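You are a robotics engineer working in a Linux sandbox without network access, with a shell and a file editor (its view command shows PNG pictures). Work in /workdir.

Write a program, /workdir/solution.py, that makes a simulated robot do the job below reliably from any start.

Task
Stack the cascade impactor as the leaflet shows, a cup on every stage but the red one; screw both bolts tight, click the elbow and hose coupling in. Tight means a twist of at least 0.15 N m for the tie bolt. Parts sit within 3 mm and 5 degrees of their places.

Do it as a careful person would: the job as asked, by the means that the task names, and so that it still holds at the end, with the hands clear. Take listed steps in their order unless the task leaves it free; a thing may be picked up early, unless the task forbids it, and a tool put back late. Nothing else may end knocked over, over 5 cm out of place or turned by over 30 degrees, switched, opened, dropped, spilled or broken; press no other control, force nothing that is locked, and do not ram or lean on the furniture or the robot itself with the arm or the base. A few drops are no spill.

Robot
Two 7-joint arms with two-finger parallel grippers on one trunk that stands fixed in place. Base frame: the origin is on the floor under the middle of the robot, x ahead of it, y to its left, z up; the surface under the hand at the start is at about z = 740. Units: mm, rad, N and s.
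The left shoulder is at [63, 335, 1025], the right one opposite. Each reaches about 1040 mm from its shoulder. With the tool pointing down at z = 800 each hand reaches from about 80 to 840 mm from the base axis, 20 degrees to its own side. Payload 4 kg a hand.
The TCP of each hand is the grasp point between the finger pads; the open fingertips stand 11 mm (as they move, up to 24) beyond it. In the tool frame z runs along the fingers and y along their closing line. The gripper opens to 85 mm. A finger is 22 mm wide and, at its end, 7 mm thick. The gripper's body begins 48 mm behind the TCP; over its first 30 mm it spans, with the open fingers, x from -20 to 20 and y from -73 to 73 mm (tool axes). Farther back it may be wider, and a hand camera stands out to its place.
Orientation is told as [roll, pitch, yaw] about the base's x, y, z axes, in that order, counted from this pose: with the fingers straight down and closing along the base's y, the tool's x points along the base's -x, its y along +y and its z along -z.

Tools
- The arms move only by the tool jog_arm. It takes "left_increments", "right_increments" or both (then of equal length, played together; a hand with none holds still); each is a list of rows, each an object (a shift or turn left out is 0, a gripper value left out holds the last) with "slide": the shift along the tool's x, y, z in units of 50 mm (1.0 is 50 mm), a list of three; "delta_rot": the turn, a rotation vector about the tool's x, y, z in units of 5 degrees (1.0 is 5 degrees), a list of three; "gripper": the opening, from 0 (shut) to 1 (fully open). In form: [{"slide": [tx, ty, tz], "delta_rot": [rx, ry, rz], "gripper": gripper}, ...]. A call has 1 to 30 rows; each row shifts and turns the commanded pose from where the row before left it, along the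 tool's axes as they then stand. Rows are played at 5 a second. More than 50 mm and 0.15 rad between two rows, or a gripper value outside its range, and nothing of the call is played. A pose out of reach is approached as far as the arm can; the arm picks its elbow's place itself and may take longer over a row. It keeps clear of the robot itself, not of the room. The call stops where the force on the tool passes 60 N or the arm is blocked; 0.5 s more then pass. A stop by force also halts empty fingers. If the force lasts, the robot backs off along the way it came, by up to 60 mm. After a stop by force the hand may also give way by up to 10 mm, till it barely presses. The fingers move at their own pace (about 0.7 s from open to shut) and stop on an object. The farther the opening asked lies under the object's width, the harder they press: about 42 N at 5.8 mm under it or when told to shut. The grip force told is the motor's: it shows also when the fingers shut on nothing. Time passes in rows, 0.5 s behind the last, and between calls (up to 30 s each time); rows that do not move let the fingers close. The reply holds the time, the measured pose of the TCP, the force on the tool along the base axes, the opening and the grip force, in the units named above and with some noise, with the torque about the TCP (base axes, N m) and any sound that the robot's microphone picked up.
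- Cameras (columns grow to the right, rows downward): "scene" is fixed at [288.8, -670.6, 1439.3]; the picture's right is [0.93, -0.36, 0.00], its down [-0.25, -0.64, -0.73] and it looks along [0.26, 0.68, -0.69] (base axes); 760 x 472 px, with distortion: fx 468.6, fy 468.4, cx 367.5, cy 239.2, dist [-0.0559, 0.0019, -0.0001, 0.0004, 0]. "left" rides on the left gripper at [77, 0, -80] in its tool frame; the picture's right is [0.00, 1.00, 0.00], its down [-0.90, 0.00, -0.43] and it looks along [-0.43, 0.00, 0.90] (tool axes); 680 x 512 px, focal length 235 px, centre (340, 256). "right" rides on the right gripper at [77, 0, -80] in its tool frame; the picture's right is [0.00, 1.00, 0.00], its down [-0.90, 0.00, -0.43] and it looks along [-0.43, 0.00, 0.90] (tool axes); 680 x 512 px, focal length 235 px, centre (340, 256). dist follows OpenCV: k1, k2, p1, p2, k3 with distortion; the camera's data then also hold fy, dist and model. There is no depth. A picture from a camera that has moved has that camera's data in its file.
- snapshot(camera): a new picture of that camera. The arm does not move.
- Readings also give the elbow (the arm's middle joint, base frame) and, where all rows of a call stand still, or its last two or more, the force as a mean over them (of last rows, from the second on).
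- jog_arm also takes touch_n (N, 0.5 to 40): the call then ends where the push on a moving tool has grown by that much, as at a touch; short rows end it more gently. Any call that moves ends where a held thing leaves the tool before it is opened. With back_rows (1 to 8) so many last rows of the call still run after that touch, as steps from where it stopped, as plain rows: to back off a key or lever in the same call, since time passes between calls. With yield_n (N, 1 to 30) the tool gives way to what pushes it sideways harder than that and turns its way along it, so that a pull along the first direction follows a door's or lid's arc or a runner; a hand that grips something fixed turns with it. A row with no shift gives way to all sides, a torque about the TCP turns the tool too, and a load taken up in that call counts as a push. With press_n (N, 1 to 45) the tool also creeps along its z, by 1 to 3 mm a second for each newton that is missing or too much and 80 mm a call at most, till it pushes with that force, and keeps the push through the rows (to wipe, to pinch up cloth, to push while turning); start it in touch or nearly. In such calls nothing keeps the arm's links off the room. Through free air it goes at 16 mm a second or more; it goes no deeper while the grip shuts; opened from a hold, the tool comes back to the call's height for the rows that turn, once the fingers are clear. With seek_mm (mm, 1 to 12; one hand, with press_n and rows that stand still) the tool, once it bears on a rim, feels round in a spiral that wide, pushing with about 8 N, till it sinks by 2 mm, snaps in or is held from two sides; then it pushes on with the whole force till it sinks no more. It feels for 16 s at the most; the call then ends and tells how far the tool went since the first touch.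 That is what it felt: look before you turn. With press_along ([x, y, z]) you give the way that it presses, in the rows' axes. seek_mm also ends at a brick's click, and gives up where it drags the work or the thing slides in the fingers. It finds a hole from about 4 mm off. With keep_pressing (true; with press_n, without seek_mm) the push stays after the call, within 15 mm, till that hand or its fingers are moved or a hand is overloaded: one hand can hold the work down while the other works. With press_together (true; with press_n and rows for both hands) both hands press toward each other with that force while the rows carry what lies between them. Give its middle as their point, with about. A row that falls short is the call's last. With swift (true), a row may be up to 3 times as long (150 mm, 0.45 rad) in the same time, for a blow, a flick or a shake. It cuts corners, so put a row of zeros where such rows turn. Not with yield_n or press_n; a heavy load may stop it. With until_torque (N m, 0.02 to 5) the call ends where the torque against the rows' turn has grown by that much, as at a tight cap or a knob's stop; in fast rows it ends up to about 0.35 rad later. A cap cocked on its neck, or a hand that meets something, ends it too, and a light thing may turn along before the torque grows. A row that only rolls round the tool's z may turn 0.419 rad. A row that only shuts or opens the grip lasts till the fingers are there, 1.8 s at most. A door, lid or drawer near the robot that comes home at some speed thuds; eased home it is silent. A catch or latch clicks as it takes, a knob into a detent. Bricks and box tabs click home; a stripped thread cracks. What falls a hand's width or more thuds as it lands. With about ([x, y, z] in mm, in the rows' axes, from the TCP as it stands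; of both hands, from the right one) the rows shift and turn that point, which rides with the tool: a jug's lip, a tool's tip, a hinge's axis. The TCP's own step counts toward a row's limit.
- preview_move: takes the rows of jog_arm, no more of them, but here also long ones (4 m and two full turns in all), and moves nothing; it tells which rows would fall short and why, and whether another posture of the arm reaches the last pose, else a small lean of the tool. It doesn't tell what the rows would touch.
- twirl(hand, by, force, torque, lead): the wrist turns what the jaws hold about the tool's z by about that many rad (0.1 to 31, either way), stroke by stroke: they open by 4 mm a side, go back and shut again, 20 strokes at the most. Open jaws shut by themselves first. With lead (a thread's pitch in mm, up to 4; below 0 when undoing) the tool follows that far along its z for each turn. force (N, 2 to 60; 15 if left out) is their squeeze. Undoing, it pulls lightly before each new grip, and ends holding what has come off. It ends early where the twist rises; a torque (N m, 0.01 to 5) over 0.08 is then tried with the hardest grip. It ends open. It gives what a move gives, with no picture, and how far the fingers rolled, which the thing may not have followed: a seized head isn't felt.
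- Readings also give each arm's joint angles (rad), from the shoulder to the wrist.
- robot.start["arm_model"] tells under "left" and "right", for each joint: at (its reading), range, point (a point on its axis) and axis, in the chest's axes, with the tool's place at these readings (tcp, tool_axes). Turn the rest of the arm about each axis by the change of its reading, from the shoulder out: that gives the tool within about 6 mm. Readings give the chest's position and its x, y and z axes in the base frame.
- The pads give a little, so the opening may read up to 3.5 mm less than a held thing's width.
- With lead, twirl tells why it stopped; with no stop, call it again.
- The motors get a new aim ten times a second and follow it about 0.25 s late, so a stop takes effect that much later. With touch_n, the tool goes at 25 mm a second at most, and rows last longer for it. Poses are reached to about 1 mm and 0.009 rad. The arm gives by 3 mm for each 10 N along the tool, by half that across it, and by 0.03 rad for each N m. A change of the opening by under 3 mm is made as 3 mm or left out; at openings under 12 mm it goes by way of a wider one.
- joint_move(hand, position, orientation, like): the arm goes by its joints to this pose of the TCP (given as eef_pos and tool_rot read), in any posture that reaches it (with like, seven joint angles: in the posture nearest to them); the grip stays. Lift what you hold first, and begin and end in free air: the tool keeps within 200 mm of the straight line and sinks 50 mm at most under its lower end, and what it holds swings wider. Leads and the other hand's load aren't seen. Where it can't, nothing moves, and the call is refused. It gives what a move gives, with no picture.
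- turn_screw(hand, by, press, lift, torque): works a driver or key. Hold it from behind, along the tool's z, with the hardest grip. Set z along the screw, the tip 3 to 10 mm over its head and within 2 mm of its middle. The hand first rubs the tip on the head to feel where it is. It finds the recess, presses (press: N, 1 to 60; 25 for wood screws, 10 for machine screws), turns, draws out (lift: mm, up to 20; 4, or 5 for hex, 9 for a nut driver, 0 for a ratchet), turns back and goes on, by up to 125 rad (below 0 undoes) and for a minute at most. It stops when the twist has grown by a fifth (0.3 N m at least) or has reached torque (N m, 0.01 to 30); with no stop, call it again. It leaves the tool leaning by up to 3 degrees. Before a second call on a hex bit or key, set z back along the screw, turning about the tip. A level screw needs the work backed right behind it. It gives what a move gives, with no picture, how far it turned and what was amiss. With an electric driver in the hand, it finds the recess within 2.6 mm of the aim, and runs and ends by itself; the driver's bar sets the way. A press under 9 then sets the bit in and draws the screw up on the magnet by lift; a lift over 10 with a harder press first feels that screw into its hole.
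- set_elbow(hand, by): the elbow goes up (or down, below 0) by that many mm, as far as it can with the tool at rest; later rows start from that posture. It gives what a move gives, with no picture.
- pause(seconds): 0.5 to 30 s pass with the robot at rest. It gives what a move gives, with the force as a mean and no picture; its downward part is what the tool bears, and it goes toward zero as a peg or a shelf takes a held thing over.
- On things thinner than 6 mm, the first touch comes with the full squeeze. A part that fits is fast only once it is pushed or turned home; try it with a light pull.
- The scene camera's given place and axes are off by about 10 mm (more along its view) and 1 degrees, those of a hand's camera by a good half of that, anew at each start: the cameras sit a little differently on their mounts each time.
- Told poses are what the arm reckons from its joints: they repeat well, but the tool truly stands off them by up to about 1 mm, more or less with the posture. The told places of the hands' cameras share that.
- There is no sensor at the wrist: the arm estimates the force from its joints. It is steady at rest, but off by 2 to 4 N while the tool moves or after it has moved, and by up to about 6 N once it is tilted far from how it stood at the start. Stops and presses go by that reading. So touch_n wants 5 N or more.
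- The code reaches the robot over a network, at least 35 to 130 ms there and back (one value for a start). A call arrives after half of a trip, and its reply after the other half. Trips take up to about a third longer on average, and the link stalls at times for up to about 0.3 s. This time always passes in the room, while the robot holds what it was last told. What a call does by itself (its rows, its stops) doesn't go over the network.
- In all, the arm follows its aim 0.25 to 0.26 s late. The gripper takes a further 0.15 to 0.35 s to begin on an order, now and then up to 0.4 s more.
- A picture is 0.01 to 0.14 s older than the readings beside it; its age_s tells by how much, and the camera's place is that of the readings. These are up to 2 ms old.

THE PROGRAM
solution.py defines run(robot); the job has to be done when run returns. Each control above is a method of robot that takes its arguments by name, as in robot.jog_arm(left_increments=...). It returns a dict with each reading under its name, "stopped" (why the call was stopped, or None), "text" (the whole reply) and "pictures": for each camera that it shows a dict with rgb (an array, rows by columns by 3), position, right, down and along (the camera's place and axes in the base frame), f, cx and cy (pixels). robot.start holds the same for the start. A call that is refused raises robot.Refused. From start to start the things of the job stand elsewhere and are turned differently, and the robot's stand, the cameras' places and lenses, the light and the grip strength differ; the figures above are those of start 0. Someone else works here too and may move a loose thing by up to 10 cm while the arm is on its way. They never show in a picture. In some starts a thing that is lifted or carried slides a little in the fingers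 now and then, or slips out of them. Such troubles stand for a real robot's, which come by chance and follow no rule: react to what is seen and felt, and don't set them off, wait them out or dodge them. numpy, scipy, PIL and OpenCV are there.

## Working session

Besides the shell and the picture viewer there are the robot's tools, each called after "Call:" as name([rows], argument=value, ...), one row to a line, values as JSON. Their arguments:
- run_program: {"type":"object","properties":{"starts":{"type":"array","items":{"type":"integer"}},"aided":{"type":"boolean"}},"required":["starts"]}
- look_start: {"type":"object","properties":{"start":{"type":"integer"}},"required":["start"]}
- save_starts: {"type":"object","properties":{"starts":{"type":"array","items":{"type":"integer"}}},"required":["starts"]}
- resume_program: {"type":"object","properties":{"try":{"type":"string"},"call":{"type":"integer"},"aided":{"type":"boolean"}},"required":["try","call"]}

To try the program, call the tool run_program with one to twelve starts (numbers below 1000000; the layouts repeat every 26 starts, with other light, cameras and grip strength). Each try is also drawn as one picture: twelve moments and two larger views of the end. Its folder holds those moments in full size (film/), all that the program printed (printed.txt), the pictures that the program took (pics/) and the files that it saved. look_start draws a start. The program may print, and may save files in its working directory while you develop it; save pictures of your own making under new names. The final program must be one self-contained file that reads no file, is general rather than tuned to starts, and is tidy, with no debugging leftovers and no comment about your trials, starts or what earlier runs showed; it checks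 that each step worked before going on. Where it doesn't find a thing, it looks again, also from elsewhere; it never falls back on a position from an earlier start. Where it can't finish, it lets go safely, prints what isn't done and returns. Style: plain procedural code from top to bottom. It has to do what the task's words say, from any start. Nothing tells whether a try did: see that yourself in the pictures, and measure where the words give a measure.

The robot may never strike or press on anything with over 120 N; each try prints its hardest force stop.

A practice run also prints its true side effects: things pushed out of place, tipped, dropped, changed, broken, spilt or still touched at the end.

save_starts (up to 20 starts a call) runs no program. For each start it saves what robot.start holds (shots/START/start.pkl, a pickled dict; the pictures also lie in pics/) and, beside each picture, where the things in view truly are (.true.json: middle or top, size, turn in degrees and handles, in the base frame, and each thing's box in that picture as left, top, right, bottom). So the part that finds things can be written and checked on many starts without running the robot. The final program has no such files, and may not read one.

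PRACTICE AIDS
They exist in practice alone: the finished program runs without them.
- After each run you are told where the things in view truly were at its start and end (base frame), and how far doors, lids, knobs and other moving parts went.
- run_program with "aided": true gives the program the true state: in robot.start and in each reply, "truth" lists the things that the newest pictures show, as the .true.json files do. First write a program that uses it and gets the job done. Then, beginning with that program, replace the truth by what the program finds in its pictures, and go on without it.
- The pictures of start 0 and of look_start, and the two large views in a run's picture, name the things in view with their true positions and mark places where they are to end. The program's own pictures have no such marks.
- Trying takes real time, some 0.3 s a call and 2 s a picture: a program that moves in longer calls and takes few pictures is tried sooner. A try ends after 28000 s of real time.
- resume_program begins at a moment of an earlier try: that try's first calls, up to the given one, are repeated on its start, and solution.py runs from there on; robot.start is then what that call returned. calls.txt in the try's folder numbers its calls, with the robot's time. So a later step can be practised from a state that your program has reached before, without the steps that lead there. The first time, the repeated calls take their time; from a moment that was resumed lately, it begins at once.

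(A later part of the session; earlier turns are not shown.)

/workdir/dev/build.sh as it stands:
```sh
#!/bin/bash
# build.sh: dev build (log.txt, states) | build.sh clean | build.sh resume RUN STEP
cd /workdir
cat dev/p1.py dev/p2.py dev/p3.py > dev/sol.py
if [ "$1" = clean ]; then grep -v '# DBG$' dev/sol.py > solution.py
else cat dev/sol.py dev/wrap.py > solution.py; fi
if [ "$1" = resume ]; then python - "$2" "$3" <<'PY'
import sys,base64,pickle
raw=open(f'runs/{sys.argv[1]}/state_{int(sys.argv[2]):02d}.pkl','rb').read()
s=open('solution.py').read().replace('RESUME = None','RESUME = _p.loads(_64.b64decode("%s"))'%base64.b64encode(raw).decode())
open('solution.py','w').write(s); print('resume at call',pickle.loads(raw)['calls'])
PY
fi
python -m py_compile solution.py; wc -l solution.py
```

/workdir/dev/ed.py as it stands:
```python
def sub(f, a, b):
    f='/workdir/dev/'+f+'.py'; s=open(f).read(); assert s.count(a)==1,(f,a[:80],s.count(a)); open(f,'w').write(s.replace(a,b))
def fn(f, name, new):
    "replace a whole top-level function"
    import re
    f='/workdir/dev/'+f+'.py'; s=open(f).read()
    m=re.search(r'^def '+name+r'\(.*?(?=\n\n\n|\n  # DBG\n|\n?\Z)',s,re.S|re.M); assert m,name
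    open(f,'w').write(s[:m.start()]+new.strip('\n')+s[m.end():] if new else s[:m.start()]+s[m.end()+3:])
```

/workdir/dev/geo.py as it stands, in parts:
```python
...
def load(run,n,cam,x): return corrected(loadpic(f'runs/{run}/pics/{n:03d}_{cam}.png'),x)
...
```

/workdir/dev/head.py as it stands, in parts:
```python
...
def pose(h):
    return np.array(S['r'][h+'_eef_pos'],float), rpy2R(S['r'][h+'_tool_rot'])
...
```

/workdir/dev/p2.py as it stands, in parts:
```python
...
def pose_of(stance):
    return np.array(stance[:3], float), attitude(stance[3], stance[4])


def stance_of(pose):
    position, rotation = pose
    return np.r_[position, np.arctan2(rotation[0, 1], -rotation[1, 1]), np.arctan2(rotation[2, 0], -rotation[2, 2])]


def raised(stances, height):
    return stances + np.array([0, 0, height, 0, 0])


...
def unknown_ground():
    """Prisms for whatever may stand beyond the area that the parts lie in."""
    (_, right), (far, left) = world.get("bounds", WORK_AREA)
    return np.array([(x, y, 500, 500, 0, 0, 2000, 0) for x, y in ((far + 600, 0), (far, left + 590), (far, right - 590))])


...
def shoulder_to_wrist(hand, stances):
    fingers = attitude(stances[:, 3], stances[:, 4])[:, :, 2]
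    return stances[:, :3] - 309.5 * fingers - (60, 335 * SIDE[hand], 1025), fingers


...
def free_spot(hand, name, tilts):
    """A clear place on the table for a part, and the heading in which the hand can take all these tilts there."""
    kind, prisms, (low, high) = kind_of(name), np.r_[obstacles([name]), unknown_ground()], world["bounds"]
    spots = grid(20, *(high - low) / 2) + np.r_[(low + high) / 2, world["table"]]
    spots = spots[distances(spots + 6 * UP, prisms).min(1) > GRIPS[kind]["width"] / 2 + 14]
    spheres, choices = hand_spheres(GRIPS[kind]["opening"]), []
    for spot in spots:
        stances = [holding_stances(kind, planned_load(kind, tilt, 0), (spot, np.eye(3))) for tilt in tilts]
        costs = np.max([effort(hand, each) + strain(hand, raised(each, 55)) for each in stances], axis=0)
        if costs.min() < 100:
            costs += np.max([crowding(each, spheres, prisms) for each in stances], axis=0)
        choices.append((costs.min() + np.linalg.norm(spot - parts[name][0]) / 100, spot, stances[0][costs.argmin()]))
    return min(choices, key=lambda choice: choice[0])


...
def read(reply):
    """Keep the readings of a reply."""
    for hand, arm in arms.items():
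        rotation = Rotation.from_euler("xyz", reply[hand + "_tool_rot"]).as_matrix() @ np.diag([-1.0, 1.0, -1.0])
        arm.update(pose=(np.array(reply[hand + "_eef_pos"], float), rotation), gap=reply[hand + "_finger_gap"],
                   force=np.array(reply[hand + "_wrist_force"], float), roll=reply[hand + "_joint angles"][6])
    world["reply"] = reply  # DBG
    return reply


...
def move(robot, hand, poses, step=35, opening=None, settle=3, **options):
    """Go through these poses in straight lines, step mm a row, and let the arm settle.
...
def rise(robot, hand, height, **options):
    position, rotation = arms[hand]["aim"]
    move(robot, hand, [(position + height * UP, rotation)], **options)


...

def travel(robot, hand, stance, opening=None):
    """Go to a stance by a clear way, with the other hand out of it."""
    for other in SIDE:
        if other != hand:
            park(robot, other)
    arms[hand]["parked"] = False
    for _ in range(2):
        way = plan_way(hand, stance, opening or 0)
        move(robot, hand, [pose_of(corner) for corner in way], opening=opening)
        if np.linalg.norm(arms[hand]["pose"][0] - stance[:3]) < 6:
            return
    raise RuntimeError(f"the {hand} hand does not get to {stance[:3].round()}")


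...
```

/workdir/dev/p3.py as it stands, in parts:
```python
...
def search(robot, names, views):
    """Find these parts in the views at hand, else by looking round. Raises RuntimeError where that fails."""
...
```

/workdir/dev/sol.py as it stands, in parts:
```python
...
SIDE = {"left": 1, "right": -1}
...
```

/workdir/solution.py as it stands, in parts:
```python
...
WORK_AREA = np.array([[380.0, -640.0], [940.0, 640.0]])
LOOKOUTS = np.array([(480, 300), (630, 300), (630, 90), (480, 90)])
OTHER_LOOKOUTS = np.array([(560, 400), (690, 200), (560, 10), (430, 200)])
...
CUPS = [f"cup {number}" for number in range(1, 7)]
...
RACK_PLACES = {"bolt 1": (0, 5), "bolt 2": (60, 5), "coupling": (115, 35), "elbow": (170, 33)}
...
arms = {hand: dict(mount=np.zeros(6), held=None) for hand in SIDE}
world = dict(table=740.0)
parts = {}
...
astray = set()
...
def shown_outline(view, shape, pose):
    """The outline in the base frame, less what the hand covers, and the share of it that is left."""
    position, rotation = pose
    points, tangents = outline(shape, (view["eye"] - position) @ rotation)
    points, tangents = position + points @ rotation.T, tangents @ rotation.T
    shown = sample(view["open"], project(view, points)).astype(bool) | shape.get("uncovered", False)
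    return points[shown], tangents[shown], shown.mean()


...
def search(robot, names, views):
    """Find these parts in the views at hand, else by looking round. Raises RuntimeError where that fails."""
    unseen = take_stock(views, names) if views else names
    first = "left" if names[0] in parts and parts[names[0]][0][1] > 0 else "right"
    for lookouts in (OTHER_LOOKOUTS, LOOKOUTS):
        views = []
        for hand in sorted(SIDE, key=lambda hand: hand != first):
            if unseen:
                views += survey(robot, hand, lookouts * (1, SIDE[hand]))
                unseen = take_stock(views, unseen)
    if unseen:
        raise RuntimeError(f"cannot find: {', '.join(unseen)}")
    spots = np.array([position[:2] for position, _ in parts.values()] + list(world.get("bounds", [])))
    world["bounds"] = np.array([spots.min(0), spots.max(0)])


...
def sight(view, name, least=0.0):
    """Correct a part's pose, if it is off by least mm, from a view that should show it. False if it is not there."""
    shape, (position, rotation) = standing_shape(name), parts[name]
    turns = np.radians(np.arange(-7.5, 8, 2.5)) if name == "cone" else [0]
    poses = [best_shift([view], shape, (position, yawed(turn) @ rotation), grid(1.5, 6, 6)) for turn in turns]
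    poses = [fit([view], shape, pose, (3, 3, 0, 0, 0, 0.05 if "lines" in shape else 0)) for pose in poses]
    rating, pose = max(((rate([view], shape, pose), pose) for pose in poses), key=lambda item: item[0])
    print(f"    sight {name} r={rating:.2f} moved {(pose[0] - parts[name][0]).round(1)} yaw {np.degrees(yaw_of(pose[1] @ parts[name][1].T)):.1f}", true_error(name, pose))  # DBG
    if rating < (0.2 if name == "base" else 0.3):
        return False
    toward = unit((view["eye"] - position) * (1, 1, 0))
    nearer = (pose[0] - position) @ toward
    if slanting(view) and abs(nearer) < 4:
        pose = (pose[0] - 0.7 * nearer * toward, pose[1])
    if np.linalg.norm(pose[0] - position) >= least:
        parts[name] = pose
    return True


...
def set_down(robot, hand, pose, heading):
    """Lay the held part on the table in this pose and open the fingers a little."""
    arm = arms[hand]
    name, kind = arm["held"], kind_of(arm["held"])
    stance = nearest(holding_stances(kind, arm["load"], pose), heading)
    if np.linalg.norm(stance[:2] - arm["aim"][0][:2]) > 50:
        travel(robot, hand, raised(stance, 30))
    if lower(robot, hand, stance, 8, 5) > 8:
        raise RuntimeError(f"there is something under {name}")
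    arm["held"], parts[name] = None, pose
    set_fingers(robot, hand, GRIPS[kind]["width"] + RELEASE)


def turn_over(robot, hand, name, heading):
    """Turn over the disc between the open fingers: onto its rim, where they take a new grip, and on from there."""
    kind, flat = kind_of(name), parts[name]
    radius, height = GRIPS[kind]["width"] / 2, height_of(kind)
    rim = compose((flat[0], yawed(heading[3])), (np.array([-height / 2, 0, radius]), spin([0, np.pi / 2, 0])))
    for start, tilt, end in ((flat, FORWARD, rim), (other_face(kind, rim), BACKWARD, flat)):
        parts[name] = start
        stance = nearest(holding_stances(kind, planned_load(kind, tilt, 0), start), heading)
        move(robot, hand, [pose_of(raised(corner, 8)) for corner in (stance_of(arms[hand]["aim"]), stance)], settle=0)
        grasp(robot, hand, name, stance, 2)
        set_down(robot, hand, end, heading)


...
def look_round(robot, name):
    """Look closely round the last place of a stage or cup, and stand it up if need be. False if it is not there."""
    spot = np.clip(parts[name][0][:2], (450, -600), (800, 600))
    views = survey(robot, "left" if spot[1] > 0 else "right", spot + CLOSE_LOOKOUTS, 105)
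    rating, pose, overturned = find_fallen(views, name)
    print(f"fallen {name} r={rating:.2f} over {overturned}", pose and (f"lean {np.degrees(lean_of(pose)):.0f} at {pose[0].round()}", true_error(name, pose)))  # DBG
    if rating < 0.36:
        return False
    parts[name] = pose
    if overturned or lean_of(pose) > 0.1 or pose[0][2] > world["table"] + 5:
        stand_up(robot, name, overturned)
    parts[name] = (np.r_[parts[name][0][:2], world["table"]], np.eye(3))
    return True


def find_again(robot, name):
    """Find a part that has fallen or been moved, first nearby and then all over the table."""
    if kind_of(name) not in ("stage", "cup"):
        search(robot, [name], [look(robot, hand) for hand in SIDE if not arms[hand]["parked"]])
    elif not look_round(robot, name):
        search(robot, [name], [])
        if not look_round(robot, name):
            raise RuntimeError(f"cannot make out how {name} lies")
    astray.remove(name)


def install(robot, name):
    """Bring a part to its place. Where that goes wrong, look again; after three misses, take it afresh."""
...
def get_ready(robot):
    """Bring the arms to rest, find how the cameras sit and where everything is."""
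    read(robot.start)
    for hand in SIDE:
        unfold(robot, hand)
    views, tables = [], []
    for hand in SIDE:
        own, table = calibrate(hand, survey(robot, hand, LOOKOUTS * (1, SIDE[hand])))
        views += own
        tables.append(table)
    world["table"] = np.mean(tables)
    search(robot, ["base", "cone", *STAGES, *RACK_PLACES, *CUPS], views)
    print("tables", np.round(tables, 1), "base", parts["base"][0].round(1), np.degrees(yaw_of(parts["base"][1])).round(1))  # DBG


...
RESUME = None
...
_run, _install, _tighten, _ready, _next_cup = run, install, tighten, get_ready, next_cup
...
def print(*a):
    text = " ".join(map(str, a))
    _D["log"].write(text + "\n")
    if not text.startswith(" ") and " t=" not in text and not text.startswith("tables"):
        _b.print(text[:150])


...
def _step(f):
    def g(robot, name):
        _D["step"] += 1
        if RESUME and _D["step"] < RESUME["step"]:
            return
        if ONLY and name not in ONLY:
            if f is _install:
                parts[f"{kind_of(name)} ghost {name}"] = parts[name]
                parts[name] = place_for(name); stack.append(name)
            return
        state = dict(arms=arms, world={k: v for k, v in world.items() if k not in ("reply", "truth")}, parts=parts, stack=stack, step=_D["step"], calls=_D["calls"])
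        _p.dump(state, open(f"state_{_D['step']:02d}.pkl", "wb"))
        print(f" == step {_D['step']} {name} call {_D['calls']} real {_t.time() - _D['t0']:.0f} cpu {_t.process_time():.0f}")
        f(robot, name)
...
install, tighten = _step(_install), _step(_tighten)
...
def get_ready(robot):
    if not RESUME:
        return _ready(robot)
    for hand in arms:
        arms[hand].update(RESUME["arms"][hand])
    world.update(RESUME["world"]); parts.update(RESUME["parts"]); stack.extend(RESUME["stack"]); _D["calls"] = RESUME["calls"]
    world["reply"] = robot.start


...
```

View /workdir/view/a.png

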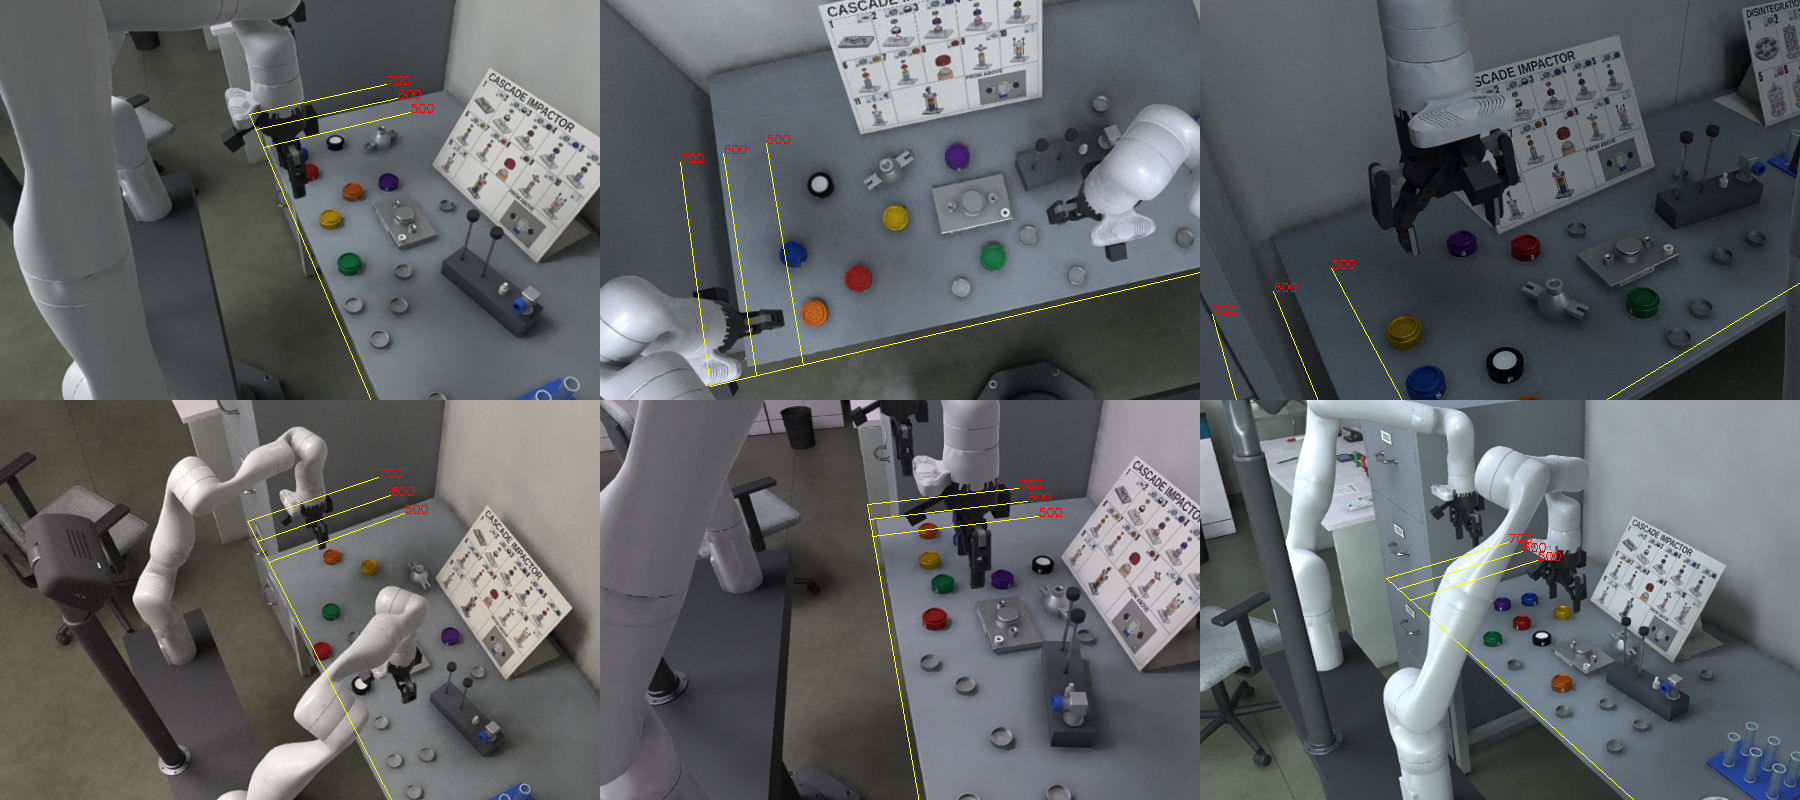

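```bash
cd /workdir/dev; cat > /tmp/e.py <<'EOF'
from ed import *
sub('p1','''LOOKOUTS = np.array([(480, 300)''','''HAND_AREA = np.array([[400.0, -510.0], [870.0, 510.0]])
LOOKOUTS = np.array([(480, 300)''')
sub('p1','return points[shown], tangents[shown], shown.mean()','return points[shown], tangents[shown], shown.sum() / max(len(shown), 1)')
sub('p1','world = dict(table=740.0)','world = dict(table=740.0, bounds=HAND_AREA)')
s=open('p2.py').read().replace('world.get("bounds", WORK_AREA)','world["bounds"]'); open('p2.py','w').write(s)
sub('p3','''    spots = np.array([position[:2] for position, _ in parts.values()] + list(world.get("bounds", [])))
    world["bounds"] = np.array([spots.min(0), spots.max(0)])
''','''

def bounds_of(spots):
    """The corners of the area that these spots span, as far as the hands may go."""
    return np.clip([np.min(spots, axis=0), np.max(spots, axis=0)], *HAND_AREA)
''')
sub('p3','''*RACK_PLACES, *CUPS], views)
''','''*RACK_PLACES, *CUPS], views)
    world["bounds"] = bounds_of([position[:2] for position, _ in parts.values()])
''')
sub('p3','''    spot = np.clip(parts[name][0][:2], (450, -600), (800, 600))
''','''    spot = np.clip(parts[name][0][:2], *HAND_AREA + [[70], [-70]])
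''')
sub('p3','''    parts[name] = pose
    if overturned or''','''    parts[name], world["bounds"] = pose, bounds_of([*world["bounds"], pose[0][:2]])
    if overturned or''')
sub('p3','''    astray.remove(name)
''','''    world["bounds"] = bounds_of([*world["bounds"], parts[name][0][:2]])
    astray.remove(name)
''')
sub('p2','''def travel(robot''','''def swing(robot, hand, stance):
    """Tilt the hand into a nearby stance bit by bit, each time raising the elbow, which a tilt drives out sideways."""
    start = stance_of(arms[hand]["aim"])
    for each in np.linspace(start, stance, int(abs(stance[4] - start[4]) / 0.35) + 2)[1:]:
        move(robot, hand, [pose_of(each)], settle=0)
        print("    swing", np.degrees(each[3:]).round(), world["reply"][hand + "_elbow"], end=" ") if 0 else print("    swing", np.degrees(each[3:]).round(), world["reply"][hand + "_elbow"])  # DBG
        read(robot.set_elbow(hand=hand, by=200))
        print("      ->", world["reply"][hand + "_elbow"], np.round(world["reply"][hand + "_joint angles"], 2), (arms[hand]["pose"][0] - each[:3]).round(1), world["reply"]["clock"])  # DBG


def travel(robot''')
sub('p3','''        travel(robot, hand, raised(stance, 30))
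''','''        travel(robot, hand, np.r_[raised(stance, 30)[:4], stance_of(arm["aim"])[4]])
    swing(robot, hand, raised(stance, 30))
''')
sub('p3','''        move(robot, hand, [pose_of(raised(corner, 8)) for corner in (stance_of(arms[hand]["aim"]), stance)], settle=0)
''','''        rise(robot, hand, 8, settle=0)
        swing(robot, hand, raised(stance, 8))
''')
sub('wrap','''            return reply
''','''            if name == "jog_arm" and max(reply["left_elbow"][1], -reply["right_elbow"][1]) > 490: print("    elbow out", reply["left_elbow"], reply["right_elbow"])
            return reply
''')
sub('wrap','''    world.update(RESUME["world"]); parts''','''    astray.update(RESUME.get("astray", [RESUME["name"]] if "name" in RESUME else []))
    world.update(RESUME["world"]); parts''')
sub('wrap','parts=parts, stack=stack, step','parts=parts, stack=stack, astray=astray, step')
sub('wrap','if k not in ("reply", "truth")','if k not in ("reply", "truth", "found")')
EOF
python - < /tmp/e.py
cat > resfall.sh <<'EOF'
#!/bin/bash
# resfall.sh RUN CALL STEP: resume inside install() from a fallen_CALL.pkl, stop after that part
cd /workdir; dev/build.sh; python - "$@" <<'PY'
import sys,base64,pickle
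st=pickle.load(open(f'runs/{sys.argv[1]}/fallen_{sys.argv[2]}.pkl','rb')); st.pop('views'); st['world'].pop('truth',0); st['step']=0
s=open('solution.py').read().replace('RESUME = None','RESUME = _p.loads(_64.b64decode("%s"))'%base64.b64encode(pickle.dumps(st)).decode())
s+='''

def _run(robot):
    get_ready(robot)
    _install(robot, RESUME["name"])
'''
open('solution.py','w').write(s)
PY
EOF
chmod +x resfall.sh; ./resfall.sh 032_start27 95
```

```text
1591 solution.py
```

Call:
resume_program(try="032_start27", call=95, aided=true)

```text
start 27: the program ran to its end; ended at 344 s after 85 calls; force stops 0; side effects: none; picture: runs/033_start27/film.png
truly, at the start (base frame, mm): black filter stage middle [606.0, 68.0, 753.0], turned -27.0 degrees; collection cup middle [480.0, -409.0, 746.0], turned -15.0 degrees; purple jet stage middle [621.0, 311.0, 753.0], turned -161.0 degrees; collection cup middle [460.0, -237.0, 746.0], turned -168.0 degrees; blue jet stage middle [709.0, 287.0, 753.0], turned 3.0 degrees; collection cup middle [580.0, -388.0, 746.0], turned -22.0 degrees; green jet stage middle [489.0, 149.0, 753.0], turned -115.0 degrees; collection cup middle [472.0, 5.0, 746.0], turned -72.0 degrees; yellow jet stage middle [742.0, 154.0, 753.0], turned 172.0 degrees; collection cup middle [566.0, -278.0, 746.0], turned -41.0 degrees; orange jet stage middle [524.0, -144.0, 753.0], turned 88.0 degrees; collection cup middle [863.0, -337.0, 746.0], turned 12.0 degrees; red jet stage middle [608.0, 177.0, 753.0], turned -63.0 degrees; inlet cone middle [765.0, -107.0, 769.0], turned 76.0 degrees; tie bolt middle [668.0, -217.0, 838.0], turned -85.0 degrees; tie bolt middle [673.0, -277.0, 838.0], turned -85.0 degrees
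truly, at the end (base frame, mm): black filter stage middle [650.0, -70.0, 783.0], turned -57.0 degrees; collection cup middle [480.0, -409.0, 746.0], turned -15.0 degrees; purple jet stage middle [651.0, -70.0, 802.0], turned 153.0 degrees; collection cup middle [460.0, -237.0, 746.0], turned -168.0 degrees; blue jet stage middle [709.0, 287.0, 753.0], turned 3.0 degrees; collection cup middle [580.0, -388.0, 746.0], turned -22.0 degrees; green jet stage middle [489.0, 149.0, 753.0], turned -115.0 degrees; collection cup middle [472.0, 5.0, 746.0], turned -72.0 degrees; yellow jet stage middle [742.0, 154.0, 753.0], turned 172.0 degrees; collection cup middle [566.0, -278.0, 746.0], turned -41.0 degrees; orange jet stage middle [524.0, -144.0, 753.0], turned 88.0 degrees; red jet stage middle [608.0, 177.0, 753.0], turned -63.0 degrees; inlet cone middle [765.0, -107.0, 769.0], turned 76.0 degrees; tie bolt middle [668.0, -217.0, 838.0], turned -85.0 degrees; tie bolt middle [673.0, -277.0, 838.0], turned -85.0 degrees; throat elbow middle [671.0, -388.0, 808.0], turned -85.0 degrees
fallen purple r=0.56 over True ('lean 3 at [557.  41. 739.]', '| true err [ 0.3 -0.4 -0.6] at [556.0, 42.0, 752.0] tilt 180 yaw -110.0')
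clock 344.4 real 209 cpu 14
```

```bash
cd /workdir; d=$(ls -d runs/* | tail -1); echo $d; grep -v "err \[" $d/log.txt | cut -c1-170
```

```text
runs/033_start27
    [97] pic left gap 
    [99] pic left gap 
    [101] pic left gap 
    [103] pic left gap 
stand up purple True t=211.8 left cost 0.1 at [556.  42. 763.] [-30.   3.] tilt 0 room 6.1 [582.  51. 740.] -105
    end [-0.  -0.1  0.4] [-1.  -0.5 -0.4]
    gap 54.7 q [ 0.44  0.91 -0.14  1.42  0.16  0.78 -0.12]
    swing [-105.   -0.] [395.9, 248.2, 1264.0]
      -> [369.1, 200.1, 1280.1] [ 0.41  0.92 -0.15  1.25  0.14  0.98  1.25] [ 0.4 -0.1 -0. ] 240.2
    [112] jog_arm stopped in row 9 (left hand): the force on the tool changed by as much as was asked; the commanded pose now lies on the row's line, as far along as the 
    end [ 0.7 -0.7 -0.3] [-0.2  1.1  0.9]
    swing [-105.   17.] [405.0, 284.0, 1262.0]
      -> [397.8, 267.1, 1267.0] [ 0.2   0.96 -0.26  1.33 -0.1   0.85  1.56] [ 0.4 -0.7  0.4] 249.1
    swing [-105.   33.] [426.0, 355.0, 1232.1]
      -> [416.0, 307.0, 1247.9] [ 0.08  1.02 -0.2   1.35 -0.53  0.9   2.  ] [ 0.4 -0.8 -0. ] 252.0
    swing [-105.   50.] [443.2, 380.2, 1192.9]
      -> [441.9, 359.0, 1200.0] [-0.06  1.15 -0.25  1.29 -0.73  1.06  2.25] [ 0.4 -0.5  0.3] 254.5
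    end [ 0.2 -0.2 -0.1] [-3.5 -1.1  2.3]
    gap 54.7 q [-0.06  1.16 -0.26  1.28 -0.73  1.05  2.26]
    swing [-105.   32.] [400.9, 285.8, 1267.0]
      -> [400.9, 285.8, 1267.0] [ 0.14  0.96 -0.11  1.34 -0.58  0.96  2.  ] [ 0.2 -0.7 -0.2] 263.3
    swing [-105.   14.] [362.0, 200.9, 1288.1]
      -> [363.1, 201.9, 1287.0] [ 0.42  0.9   0.11  1.32 -0.4   0.95  1.73] [ 0.7 -1.1  0.1] 265.6
    swing [-105.   -4.] [326.0, 124.2, 1277.1]
      -> [347.0, 159.9, 1281.0] [0.55 0.92 0.04 1.23 0.04 1.01 1.29] [ 0.7 -1.1 -0.3] 268.4
    swing [-105.  -22.] [322.0, 85.9, 1246.1]
      -> [322.0, 85.9, 1246.1] [0.77 1.01 0.2  1.08 0.2  1.21 1.1 ] [ 0.2 -0.8  0.1] 270.7
    swing [-105.  -40.] [304.9, 25.0, 1179.8]
      -> [304.9, 25.0, 1179.8] [0.91 1.19 0.31 0.86 0.32 1.46 1.  ] [ 0.5 -0.7 -0. ] 273.0
    end [ 0.5 -0.7 -0.4] [-1.7 -1.7  7.2]
    swing [-105.  -22.] [328.9, 83.0, 1234.0]
      -> [328.9, 83.0, 1234.0] [0.76 1.05 0.18 1.09 0.22 1.17 1.08] [ 0.8 -0.5  0.5] 282.4
    swing [-105.   -4.] [356.9, 163.0, 1272.1]
      -> [356.9, 163.0, 1272.1] [0.53 0.94 0.01 1.24 0.07 0.97 1.27] [ 0.5 -0.2  0.1] 284.7
    swing [-105.   14.] [389.1, 253.1, 1276.1]
      -> [389.1, 253.1, 1276.1] [ 0.25  0.94 -0.21  1.32 -0.09  0.87  1.53] [ 0.6 -0.4  0.5] 287.0
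    swing [-105.   32.] [419.9, 348.0, 1242.1]
      -> [405.9, 279.0, 1259.1] [ 0.16  0.98 -0.06  1.35 -0.64  0.96  2.05] [ 0.4 -0.5 -0.1] 290.0
    swing [-105.   50.] [439.0, 351.9, 1206.9]
      -> [439.1, 351.0, 1206.9] [-0.04  1.13 -0.2   1.28 -0.77  1.11  2.26] [ 0.9 -0.1 -0.4] 292.3
    end [ 0.9 -0.4 -0.2] [-5.   0.7  1.3]
    gap 54.7 q [-0.04  1.14 -0.2   1.29 -0.78  1.09  2.27]
    swing [-105.   32.] [397.1, 280.0, 1271.1]
      -> [398.1, 281.1, 1271.0] [ 0.16  0.95 -0.06  1.34 -0.62  0.99  2.02] [ 0.5 -0.5 -0.2] 301.3
    swing [-105.   14.] [360.1, 197.9, 1289.1]
      -> [360.1, 197.9, 1289.1] [ 0.43  0.89  0.15  1.32 -0.44  0.96  1.75] [ 0.5 -0.4  0.3] 303.6
    swing [-105.   -4.] [324.1, 119.9, 1276.1]
      -> [336.8, 143.1, 1280.0] [ 0.61  0.92  0.18  1.24 -0.09  1.01  1.38] [ 0.4 -1.1  0.3] 306.1
    swing [-105.  -22.] [310.9, 69.0, 1240.0]
      -> [325.1, 89.1, 1244.9] [0.75 1.02 0.18 1.09 0.22 1.19 1.09] [ 0.8 -0.1  0.5] 308.8
    swing [-105.  -40.] [308.9, 26.0, 1175.9]
      -> [309.0, 26.1, 1177.0] [0.9  1.2  0.3  0.87 0.33 1.44 0.99] [ 0.4 -0.5  0.2] 311.1
    [164] jog_arm stopped in row 7 (left hand): the force on the tool changed by as much as was asked; the commanded pose now lies on the row's line, as far along as the 
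    end [ 0.8 -0.4  1. ] [0.8 0.8 2.1]
purple t=318.6 left cost 0.7 at [581.  53. 765.] [-45.  10.]
    [168] pic left gap 
    end [-0.1 -0.8  0. ] [-2.   1.3  1.4]
    gap 56.0 q [ 0.53  0.87  0.13  1.51 -0.28  0.62  0.55]
  put cost 0.5 at [651. -70. 815.] [-45.  10.]
    [174] pic left gap 
    end [-0.1 -0.6  0.1] [-2.   0.9  2.8]
    [180] pic left gap 
```

```bash
cd /workdir; cat > /tmp/q.py <<'EOF'
import glob,re,numpy as np
out=[]
for f in sorted(glob.glob('runs/0[23]*/log.txt')):
    hand=None
    for l in open(f):
        m=re.search(r' t=[\d.]+ (left|right) ',l)
        if m: hand=m.group(1); last=l.strip()
        m=re.search(r' q \[(.*)\]',l)
        if m and hand and 'stand' not in last:
            q=np.array(m.group(1).split(),float); s=1 if hand=='left' else -1
            out.append((335-s*421*np.sin(q[1])*np.sin(q[0]),hand,f[5:16],last))
for h in ('left','right'):
    o=sorted([x for x in out if x[1]==h],reverse=True); print(h,len(o)); seen=set()
    for x in o:
        k=x[3].split('at')[-1]
        if k in seen: continue
        seen.add(k); print(round(x[0]),x[2],x[3])
        if len(seen)>7: break
EOF
python /tmp/q.py
```

```text
left 362
550 021_start33 black t=44.5 left cost 5.8 at [484. 259. 765.] [-90.   5.]
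549 021_start33 black t=122.5 left cost 5.8 at [482. 260. 765.] [-90.   5.]
495 032_start14 orange t=822.5 left cost 1.9 at [531. 363. 765.] [-60.  10.]
483 028_start24 orange t=393.1 left cost 2.9 at [458. 360. 764.] [-90.  10.]
448 021_start35 blue t=199.1 left cost 1.1 at [490. 478. 763.] [15.  0.]
441 032_start29 blue t=327.9 left cost 3.2 at [429. 233. 765.] [-120.   10.]
437 030_start13 green t=596.5 left cost 4.5 at [569. 539. 765.] [30.  5.]
436 021_start35 orange t=400.1 left cost 1.0 at [633. 472. 764.] [15.  5.]
right 472
685 030_start16 cup 4 t=445.8 right cost 12.6 at [475.  54. 770.] [-30.  35.]
667 030_start16 cup 2 t=365.1 right cost 12.9 at [442. -87. 770.] [-45.  35.]
649 030_start12 cup 5 t=592.0 right cost 12.6 at [ 480. -189.  770.] [-60.  35.]
648 021_start36 cup 6 t=1100.8 right cost 0.6 at [534.  51. 768.] [30.  5.]
646 030_start36 cup 1 t=44.1 right cost 12.4 at [ 461. -111.  770.] [-45.  35.]
634 030_start2/ cup 3 t=46.2 right cost 12.4 at [ 500. -144.  770.] [-60.  35.]
625 030_start23 cup 4 t=608.2 right cost 12.4 at [585. -96. 770.] [-45.  35.]
612 021_start36 cup 1 t=1227.4 right cost 0.5 at [498. -19. 768.] [30.  5.]
```

```bash
cd /workdir/dev; cat > t15.py <<'EOF'
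import glob,re,numpy as np, sol as M
X=[];Y=[]
for f in sorted(glob.glob('../runs/02[6-9]*/log.txt')+glob.glob('../runs/03[0-2]*/log.txt')):
    st=None
    for l in open(f):
        m=re.search(r' t=[\d.]+ (left|right) cost \S+ at \[(.*?)\] \[(.*?)\]',l)
        if m: hand=m.group(1); st=np.r_[np.array(m.group(2).split(),float),np.radians(np.array(m.group(3).split(),float))]
        m=re.search(r' q \[(.*)\]',l)
        if m and st is not None:
            q=np.array(m.group(1).split(),float); s=M.SIDE[hand]
            reach,fing=M.shoulder_to_wrist(hand,st[None]); reach=reach[0]; fing=fing[0]; b=np.arctan2(reach[1],reach[0])
            side=s*(fing[1]*np.cos(b)-fing[0]*np.sin(b))
            X.append([1,s*reach[1],side,s*fing[1]]); Y.append(335-s*421*np.sin(q[1])*np.sin(q[0])); st=None
X=np.array(X);Y=np.array(Y)
for cols in ([0,1,2],[0,1,3]):
    c=np.linalg.lstsq(X[:,cols],Y,rcond=None)[0]; r=Y-X[:,cols]@c; print(c.round(2),r.std(),np.percentile(r,[0,1,99,100]).round())
    i=np.argsort(-Y)[:14]; print(np.c_[Y[i],(X[:,cols]@c)[i]].round().T)
EOF
python t15.py
```

```text
[ 3.4117e+02 -2.0000e-02  1.0500e+02] 111.06501255936188 [-436. -315.  217.  274.]
[[685. 667. 649. 646. 634. 625. 609. 607. 607. 595. 587. 582. 580. 577.]
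 [411. 408. 406. 408. 406. 409. 387. 406. 407. 406. 353. 407. 401. 404.]]
[ 3.4295e+02 -4.0000e-02  1.2280e+02] 110.24266558458076 [-424. -299.  217.  286.]
[[685. 667. 649. 646. 634. 625. 609. 607. 607. 595. 587. 582. 580. 577.]
 [399. 409. 417. 408. 419. 409. 361. 415. 417. 415. 351. 415. 420. 420.]]
```

```bash
cd /workdir/dev; sed -i 's/335-s\*421/335-421/' t15.py /tmp/q.py; python t15.py; cd ..; python /tmp/q.py
```

```text
[ 323.03    0.48 -154.72] 33.20278453314599 [-108.  -94.   91.  119.]
[[551. 532. 511. 502. 498. 495. 495. 492. 488. 486. 483. 475. 467. 456.]
 [488. 454. 459. 401. 405. 384. 393. 415. 424. 457. 388. 436. 432. 434.]]
[ 324.22    0.54 -145.  ] 34.4920784201396 [-111.  -90.   89.  124.]
[[551. 532. 511. 502. 498. 495. 495. 492. 488. 486. 483. 475. 467. 456.]
 [489. 456. 463. 395. 401. 386. 402. 411. 421. 459. 392. 434. 434. 432.]]
left 362
550 021_start33 black t=44.5 left cost 5.8 at [484. 259. 765.] [-90.   5.]
549 021_start33 black t=122.5 left cost 5.8 at [482. 260. 765.] [-90.   5.]
495 032_start14 orange t=822.5 left cost 1.9 at [531. 363. 765.] [-60.  10.]
483 028_start24 orange t=393.1 left cost 2.9 at [458. 360. 764.] [-90.  10.]
448 021_start35 blue t=199.1 left cost 1.1 at [490. 478. 763.] [15.  0.]
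441 032_start29 blue t=327.9 left cost 3.2 at [429. 233. 765.] [-120.   10.]
437 030_start13 green t=596.5 left cost 4.5 at [569. 539. 765.] [30.  5.]
436 021_start35 orange t=400.1 left cost 1.0 at [633. 472. 764.] [15.  5.]
right 472
551 030_start12 cup 1 t=763.4 right cost 12.3 at [ 580. -321.  770.] [75. 35.]
532 030_start13 cup 5 t=898.5 right cost 12.7 at [ 532. -248.  771.] [90. 35.]
511 030_start22 cup 2 t=637.3 right cost 12.7 at [ 458. -262.  770.] [90. 35.]
502 030_start33 cup 3 t=439.0 right cost 12.6 at [ 492. -146.  771.] [105.  35.]
498 030_start25 cup 3 t=44.7 right cost 12.4 at [ 492. -156.  770.] [105.  35.]
492 030_start33 cup 6 t=400.2 right cost 12.5 at [ 599. -165.  771.] [90. 35.]
488 030_start13 cup 1 t=838.8 right cost 12.2 at [ 538. -182.  771.] [90. 35.]
486 030_start13 cup 4 t=50.7 right cost 49.8 at [ 719. -481.  770.] [45. 15.]
```

```bash
cd /workdir/dev; cat > /tmp/e.py <<'EOF'
from ed import *
fn('p2','swing','''
def swing(robot, hand, stance, opening=None):
    """Go straight to a stance bit by bit, each time raising the elbow, which a sideways tilt drives outward."""
    start = stance_of(arms[hand]["aim"])
    change = np.linalg.norm(pose_of(stance)[1][:, 2] - arms[hand]["aim"][1][:, 2])
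    for each in np.linspace(start, stance, int(change / 0.3) + 2)[1:]:
        move(robot, hand, [pose_of(each)], opening=opening, settle=1)
        read(robot.set_elbow(hand=hand, by=200))
''')
sub('p2','''        move(robot, hand, [pose_of(corner) for corner in way], opening=opening)
''','''        if -SIDE[hand] * pose_of(stance)[1][1, 2] > 0.45:
            for corner in way:
                swing(robot, hand, corner, opening)
            way = [stance]
        move(robot, hand, [pose_of(corner) for corner in way], opening=opening)
''')
sub('p3','''        travel(robot, hand, np.r_[raised(stance, 30)[:4], stance_of(arm["aim"])[4]])
    swing(robot, hand, raised(stance, 30))
''','''        travel(robot, hand, raised(stance, 30))
    else:
        swing(robot, hand, raised(stance, 30))
''')
EOF
python - < /tmp/e.py; cd ..; grep -n -A40 "DROP cone" runs/032_start2[89]/log.txt | grep -v "pic \|err \[" | cut -c1-200 | head -40; grep -n -A70 "DROP yellow" runs/032_start28/log.txt | grep -v "pic \|err \[" | cut -c1-200 | head -30;  grep -n -A50 "DROP cup 5" runs/032_start28/log.txt | grep -v "pic \|err \[" | cut -c1-200 | head -20; grep -B14 -A3 "did not go" runs/032_start28/log.txt | cut -c1-200
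```

```text
runs/032_start28/log.txt:672: DROP cone at [-61. -42. 107.]
runs/032_start28/log.txt-673-cone dropped; trying again
runs/032_start28/log.txt-674-    [636] jog_arm  ['heard: thud']
runs/032_start28/log.txt-677-    parked left [ 0.14  0.05  0.02  1.82  0.    1.26 -0.12] [-0.1  0.3  0.3]
runs/032_start28/log.txt-682-    parked right [ 0.17  0.05  0.05  1.83  0.    1.26 -0.12] [ 0.5 -0.8  0.1]
runs/032_start28/log.txt-687-    parked left [ 0.14  0.05  0.02  1.83  0.    1.26 -0.12] [-0.2 -0.2 -0.6]
runs/032_start28/log.txt-692-    parked right [ 0.28  0.05  0.16  1.83 -0.    1.26 -0.12] [-0.3  0.4 -0.5]
runs/032_start28/log.txt-697-cannot find: cone; trying again
runs/032_start28/log.txt-700-    parked left [ 0.12  0.05 -0.    1.82  0.    1.26 -0.12] [ 0.  -0.2  0.5]
runs/032_start28/log.txt-705-    parked right [ 0.12  0.06 -0.    1.83  0.    1.26 -0.12] [ 0.  -0.1 -0.5]
runs/032_start28/log.txt-710-    parked left [ 0.18  0.05  0.06  1.83 -0.    1.26 -0.11] [-0.4 -0.2  0. ]
--
runs/032_start29/log.txt:492: DROP cone at [-64.  -3. 122.]
runs/032_start29/log.txt-493-    [415] jog_arm  ['heard: thud']
runs/032_start29/log.txt-494-cone dropped; trying again
runs/032_start29/log.txt-497-    parked left [ 0.15  0.05  0.03  1.83  0.    1.26 -0.12] [ 0.2  0.2 -0.3]
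runs/032_start29/log.txt-502-    parked right [ 0.18  0.05  0.06  1.83 -0.    1.26 -0.12] [0.1 0.1 0. ]
runs/032_start29/log.txt-507-    parked left [ 0.2   0.05  0.08  1.83 -0.    1.26 -0.11] [ 0.1  0.1 -0.2]
runs/032_start29/log.txt-512-    parked right [ 0.28  0.05  0.17  1.83 -0.01  1.26 -0.11] [0.3 0.1 0.4]
runs/032_start29/log.txt-517-cannot find: cone; trying again
runs/032_start29/log.txt-520-    parked left [ 0.16  0.05  0.04  1.83 -0.    1.26 -0.12] [-0.5  0.4 -0.1]
runs/032_start29/log.txt-525-    parked right [ 0.3   0.05  0.19  1.83 -0.01  1.26 -0.1 ] [ 0.   0.2 -0.2]
runs/032_start29/log.txt-530-    parked left [ 0.18  0.05  0.06  1.82  0.    1.26 -0.12] [0.2 0.  0.2]
350: DROP yellow at [-19. -83. 128.]
351-    [294] jog_arm  ['heard: thud']
352-yellow dropped; trying again
354-    parked left [ 0.15  0.05  0.03  1.83 -0.01  1.26 -0.11] [0.2 0.1 0.2]
359-fallen yellow r=0.00 over False None
364-    parked right [ 0.22  0.05  0.1   1.83 -0.01  1.26 -0.11] [ 0.1  0.3 -0.1]
369-    parked left [ 0.15  0.05  0.03  1.83  0.    1.26 -0.12] [-0.1  0.5 -0.7]
374-    parked right [ 0.28  0.05  0.16  1.83 -0.01  1.26 -0.11] [-0.6  0.6 -0.4]
379-cannot find: yellow; trying again
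381-    parked left [ 0.13  0.06  0.01  1.83  0.    1.26 -0.12] [-0.1 -0.5 -0.3]
386-fallen yellow r=0.00 over False None
391-    parked right [ 0.14  0.05  0.03  1.82 -0.    1.26 -0.11] [ 0.1 -0.1  0.6]
396-    parked left [ 0.14  0.05  0.02  1.82  0.    1.26 -0.13] [ 0.  -0.4  0.2]
401-    stock yellow [ 650. -281.  739.] 0.39 3 1
407-stand up yellow True t=788.6 right cost 5.6 at [ 648. -278.  766.] [ 0. 12.] tilt 10 room 5.3 [ 543. -255.  739.] -60
410-    end [ 0.   0.2 -0.4] [2.1 0.2 4. ]
411-    gap 55.3 q [ 0.13  0.85  0.05  1.55 -0.04  0.54 -0.06]
414-    [400] jog_arm stopped in row 7 (right hand): the force on the tool changed by as much as was asked; the commanded pose now lies on the row's line, as far along as the tool go 
416-    end [-0.   0.4  1.4] [ 0.1 -0.4  2.8]
419-    end [-0.3 -0.4 -0.1] [1.4 3.1 1.9]
420-    gap 55.3 q [ 1.27  1.25  0.99  1.82 -0.14  0.53 -1.64]
206: DROP cup 5 at [-131.   92.   96.]
207-cup 5 dropped; trying again
209-    parked right [ 0.15  0.05  0.04  1.83 -0.    1.26 -0.12] [ 0.   0.3 -0.3]
215-stand up cup 5 True t=361.7 left cost 78.2 at [529. 136. 771.] [103. -35.] tilt 50 room 5.5 [543. 225. 739.] 60
218-    end [-0.3 -0.1  0.1] [-0.3 -1.1 -1. ]
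219-    gap 38.9 q [-0.21  0.86 -0.38  1.91 -0.91  0.39 -0.97]
223-    end [ 0.3  0.2 -5.2] [ 1.4 -1.6  3.5]
226-    end [-0.3  0.  -0.7] [-0.2 -1.9  1.9]
227-    gap 37.3 q [ 1.21  1.15  0.79  1.75  0.24  0.63 -2.  ]
230-    [193] jog_arm stopped in row 7 (left hand): the force on the tool changed by as much as was asked; the commanded pose now lies on the row's line, as far along as the tool got 
232-    end [0.  0.2 0.9] [-0.2 -1.8 -0.3]
235-    end [-0.4  0.2 -0. ] [ 1.3 -2.7  1.7]
236-    gap 38.0 q [ 1.24  1.16  0.81  1.74  0.19  0.65 -1.96]
239-    [201] jog_arm stopped in row 7 (left hand): the force on the tool changed by as much as was asked; the commanded pose now lies on the row's line, as far along as the tool got 
241-    end [0.3 0.2 0.8] [-1.  -0.3 -1.4]
243-cup 5 t=430.6 left cost 0.4 at [542. 225. 768.] [-15.   5.]
245-    sight cup 5 r=0.32 moved [-0.7 -0.1  0. ] yaw 0.0 
248-    end [-0.1  0.8 -0.9] [ 0.7 -0.7 -1. ]
249-    gap 38.0 q [ 0.08  0.76 -0.19  1.78  0.24  0.53 -0.15]
251-  put cost 0.5 at [649.  30. 855.] [-30.   5.]
      err [ 0.6  0.6 -0.9] [ 2.  1. -4.] 
    end [ 0.6  0.6 -0.9] [1.3 0.4 2.8]
    gap 36.7 q [ 0.14  0.82  0.3   1.63 -0.33  0.65  0.05]
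      err [ 0.5 -0.1 -0.2] [ 2. -1. -4.] 
  put cost 0.5 at [650.  29. 817.] [45.  5.]
    [69] pic right gap 
    load steady* r=0.51 n=157 [0.8 0.1 0.1] [0. 0. 0.] | true err [-0.6 -1.1 -1.1] at [605.0, -15.0, 820.0] tilt 0 yaw -31.0
    load slid r=0.60 n=155 [0.3 0.1 1.1] [-0.  -0.8 -0. ] | true err [-0.2 -0.6 -0.1] at [605.0, -15.0, 820.0] tilt 0 yaw -31.0
    sight black r=0.43 moved [-0.2 -0.9  0. ] yaw 0.0 | true err [-0.9 -0.  -1.6] at [651.0, 29.0, 783.0] tilt 0 yaw 179.0
      err [ 0.4  0.2 -0.8] [-0.  0. -4.] 
      err [ 0.8  0.1 -0.3] [ 1. -1. -4.] 
      err [0.5 0.1 4.1] [ 4. -4. -5.] 
    end [0.5 0.1 3.1] [-2.1 -0.9  5.5]
      err [ 0.5 -0.1 -0.6] [ 1. -1. -5.] 
cup 6 did not go into its place; trying again
  put cost 0.5 at [650.  29. 817.] [45.  5.]
    [75] pic right gap 
    load steady r=0.51 n=158 [-0.2  0.1  0.1] [0. 0. 0.] | true err [-1.  -0.9 -1.1] at [605.0, -16.0, 820.0] tilt 1 yaw -30.0
```

```bash
cd /workdir; cat > /tmp/q.py <<'EOF'
import glob,re,numpy as np,collections
D=collections.defaultdict(list)
for f in sorted(glob.glob('runs/02[1-9]*/log.txt')+glob.glob('runs/03*/log.txt')):
    ph=None
    for l in open(f):
        if re.match(r'\S.* t=',l): ph='tight' if l.startswith('tighten') else 'pick'
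        if 'put cost' in l: ph='put'
        if ph=='put' and l.startswith('    end'): ph='check'
        m=re.search(r'sight (\w+).*? r=([\d.]+)',l)
        if m:
            k=m.group(1); k='stage' if k in 'purple blue green yellow orange red' else k
            D[ph,k].append((float(m.group(2)),f[5:-8],'T' if 'true err' in l else '-'))
for k,v in sorted(D.items()):
    v.sort(); r=np.array([x[0] for x in v]); print(k,len(v),np.percentile(r,[5,50]).round(2),' '.join(f"{a}{c}" for a,b,c in v[:22]))
EOF
python /tmp/q.py
```

```text
('check', 'black') 23 [0.35 0.46] 0.31T 0.35T 0.36T 0.37T 0.41T 0.41T 0.41T 0.44T 0.45T 0.46T 0.46T 0.46T 0.47T 0.49T 0.49T 0.49T 0.5T 0.51T 0.51T 0.52T 0.53T 0.54T
('check', 'bolt') 34 [0.57 0.63] 0.55T 0.56T 0.57T 0.59T 0.59T 0.6T 0.6T 0.61T 0.61T 0.61T 0.61T 0.61T 0.61T 0.62T 0.62T 0.62T 0.63T 0.63T 0.63T 0.63T 0.63T 0.63T
('check', 'cone') 22 [0.63 0.71] 0.62T 0.63T 0.65T 0.65T 0.65T 0.66T 0.68T 0.69T 0.69T 0.7T 0.71T 0.71T 0.72T 0.73T 0.73T 0.73T 0.74T 0.74T 0.74T 0.74T 0.75T 0.76T
('check', 'cup') 133 [0.47 0.57] 0.32T 0.43T 0.45T 0.46T 0.46T 0.46T 0.47T 0.47T 0.47T 0.47T 0.48T 0.48T 0.48T 0.49T 0.49T 0.5T 0.5T 0.5T 0.5T 0.5T 0.5T 0.5T
('check', 'stage') 133 [0.53 0.63] 0.44T 0.44T 0.49T 0.5T 0.52T 0.53T 0.53T 0.53T 0.54T 0.54T 0.54T 0.54T 0.54T 0.56T 0.56T 0.56T 0.56T 0.56T 0.56T 0.56T 0.56T 0.57T
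('pick', 'black') 57 [0.02 0.47] 0.01- 0.02- 0.02- 0.02- 0.03- 0.06- 0.36T 0.36T 0.36T 0.36T 0.36T 0.37T 0.37T 0.38T 0.39T 0.39T 0.39T 0.41T 0.42T 0.42T 0.42T 0.45T
('pick', 'bolt') 100 [0.54 0.63] 0.08- 0.49T 0.53T 0.54T 0.54T 0.54T 0.54T 0.54T 0.54T 0.55T 0.55T 0.55T 0.55T 0.55T 0.56T 0.56T 0.56T 0.56T 0.56T 0.56T 0.56T 0.56T
('pick', 'cone') 63 [0.19 0.67] 0.11- 0.13- 0.14- 0.15- 0.57T 0.57T 0.59T 0.59T 0.59T 0.59T 0.59T 0.62T 0.62T 0.63T 0.64T 0.64T 0.64T 0.65T 0.65T 0.65T 0.65T 0.65T
('pick', 'coupling') 78 [0.25 0.6 ] 0.21- 0.23- 0.24- 0.24- 0.25- 0.36- 0.37- 0.37- 0.39- 0.41- 0.41- 0.41- 0.42- 0.44- 0.45- 0.46- 0.47- 0.47- 0.49- 0.49- 0.49- 0.49-
('pick', 'cup') 260 [0.27 0.58] 0.02- 0.03- 0.04- 0.04- 0.05- 0.06- 0.08- 0.19- 0.21- 0.27T 0.27T 0.27T 0.27T 0.27T 0.27T 0.27T 0.28T 0.28T 0.28T 0.28T 0.28T 0.28T
('pick', 'elbow') 42 [0.47 0.55] 0.46- 0.47- 0.47- 0.47- 0.48- 0.48- 0.48- 0.48- 0.48- 0.49- 0.49- 0.5- 0.5- 0.51- 0.52- 0.53- 0.54- 0.54- 0.54- 0.54- 0.54- 0.55-
('pick', 'stage') 280 [0.52 0.61] 0.02- 0.03- 0.03- 0.03- 0.04- 0.04- 0.06- 0.4T 0.45T 0.46T 0.51T 0.51T 0.52T 0.52T 0.52T 0.52T 0.53T 0.53T 0.53T 0.53T 0.53T 0.53T
('put', 'base') 57 [0.48 0.55] 0.38- 0.44- 0.47- 0.48- 0.48- 0.49- 0.51- 0.51- 0.52- 0.52- 0.52- 0.52- 0.52- 0.53- 0.53- 0.53- 0.53- 0.53- 0.53- 0.53- 0.53- 0.54-
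('put', 'black') 48 [0.43 0.55] 0.39T 0.4T 0.43T 0.43T 0.43T 0.43T 0.43T 0.43T 0.44T 0.45T 0.45T 0.46T 0.46T 0.47T 0.47T 0.48T 0.49T 0.5T 0.5T 0.5T 0.51T 0.52T
('put', 'cone') 51 [0.5 0.6] 0.45T 0.48T 0.49T 0.5T 0.5T 0.53T 0.53T 0.53T 0.53T 0.53T 0.54T 0.54T 0.55T 0.55T 0.55T 0.55T 0.56T 0.56T 0.56T 0.56T 0.57T 0.57T
('put', 'socket') 48 [0.56 0.6 ] 0.52- 0.53- 0.56- 0.57- 0.57- 0.57- 0.57- 0.58- 0.58- 0.58- 0.58- 0.59- 0.59- 0.59- 0.59- 0.59- 0.59- 0.59- 0.59- 0.59- 0.6- 0.6-
('put', 'stage') 243 [0.48 0.67] 0.39T 0.4T 0.44T 0.45T 0.45T 0.46T 0.46T 0.46T 0.46T 0.47T 0.47T 0.47T 0.48T 0.48T 0.49T 0.49T 0.49T 0.5T 0.51T 0.51T 0.51T 0.51T
('tight', 'bolt') 34 [0.59 0.62] 0.57T 0.58T 0.59T 0.6T 0.6T 0.6T 0.6T 0.61T 0.61T 0.62T 0.62T 0.62T 0.62T 0.62T 0.62T 0.62T 0.62T 0.63T 0.63T 0.63T 0.63T 0.63T
```

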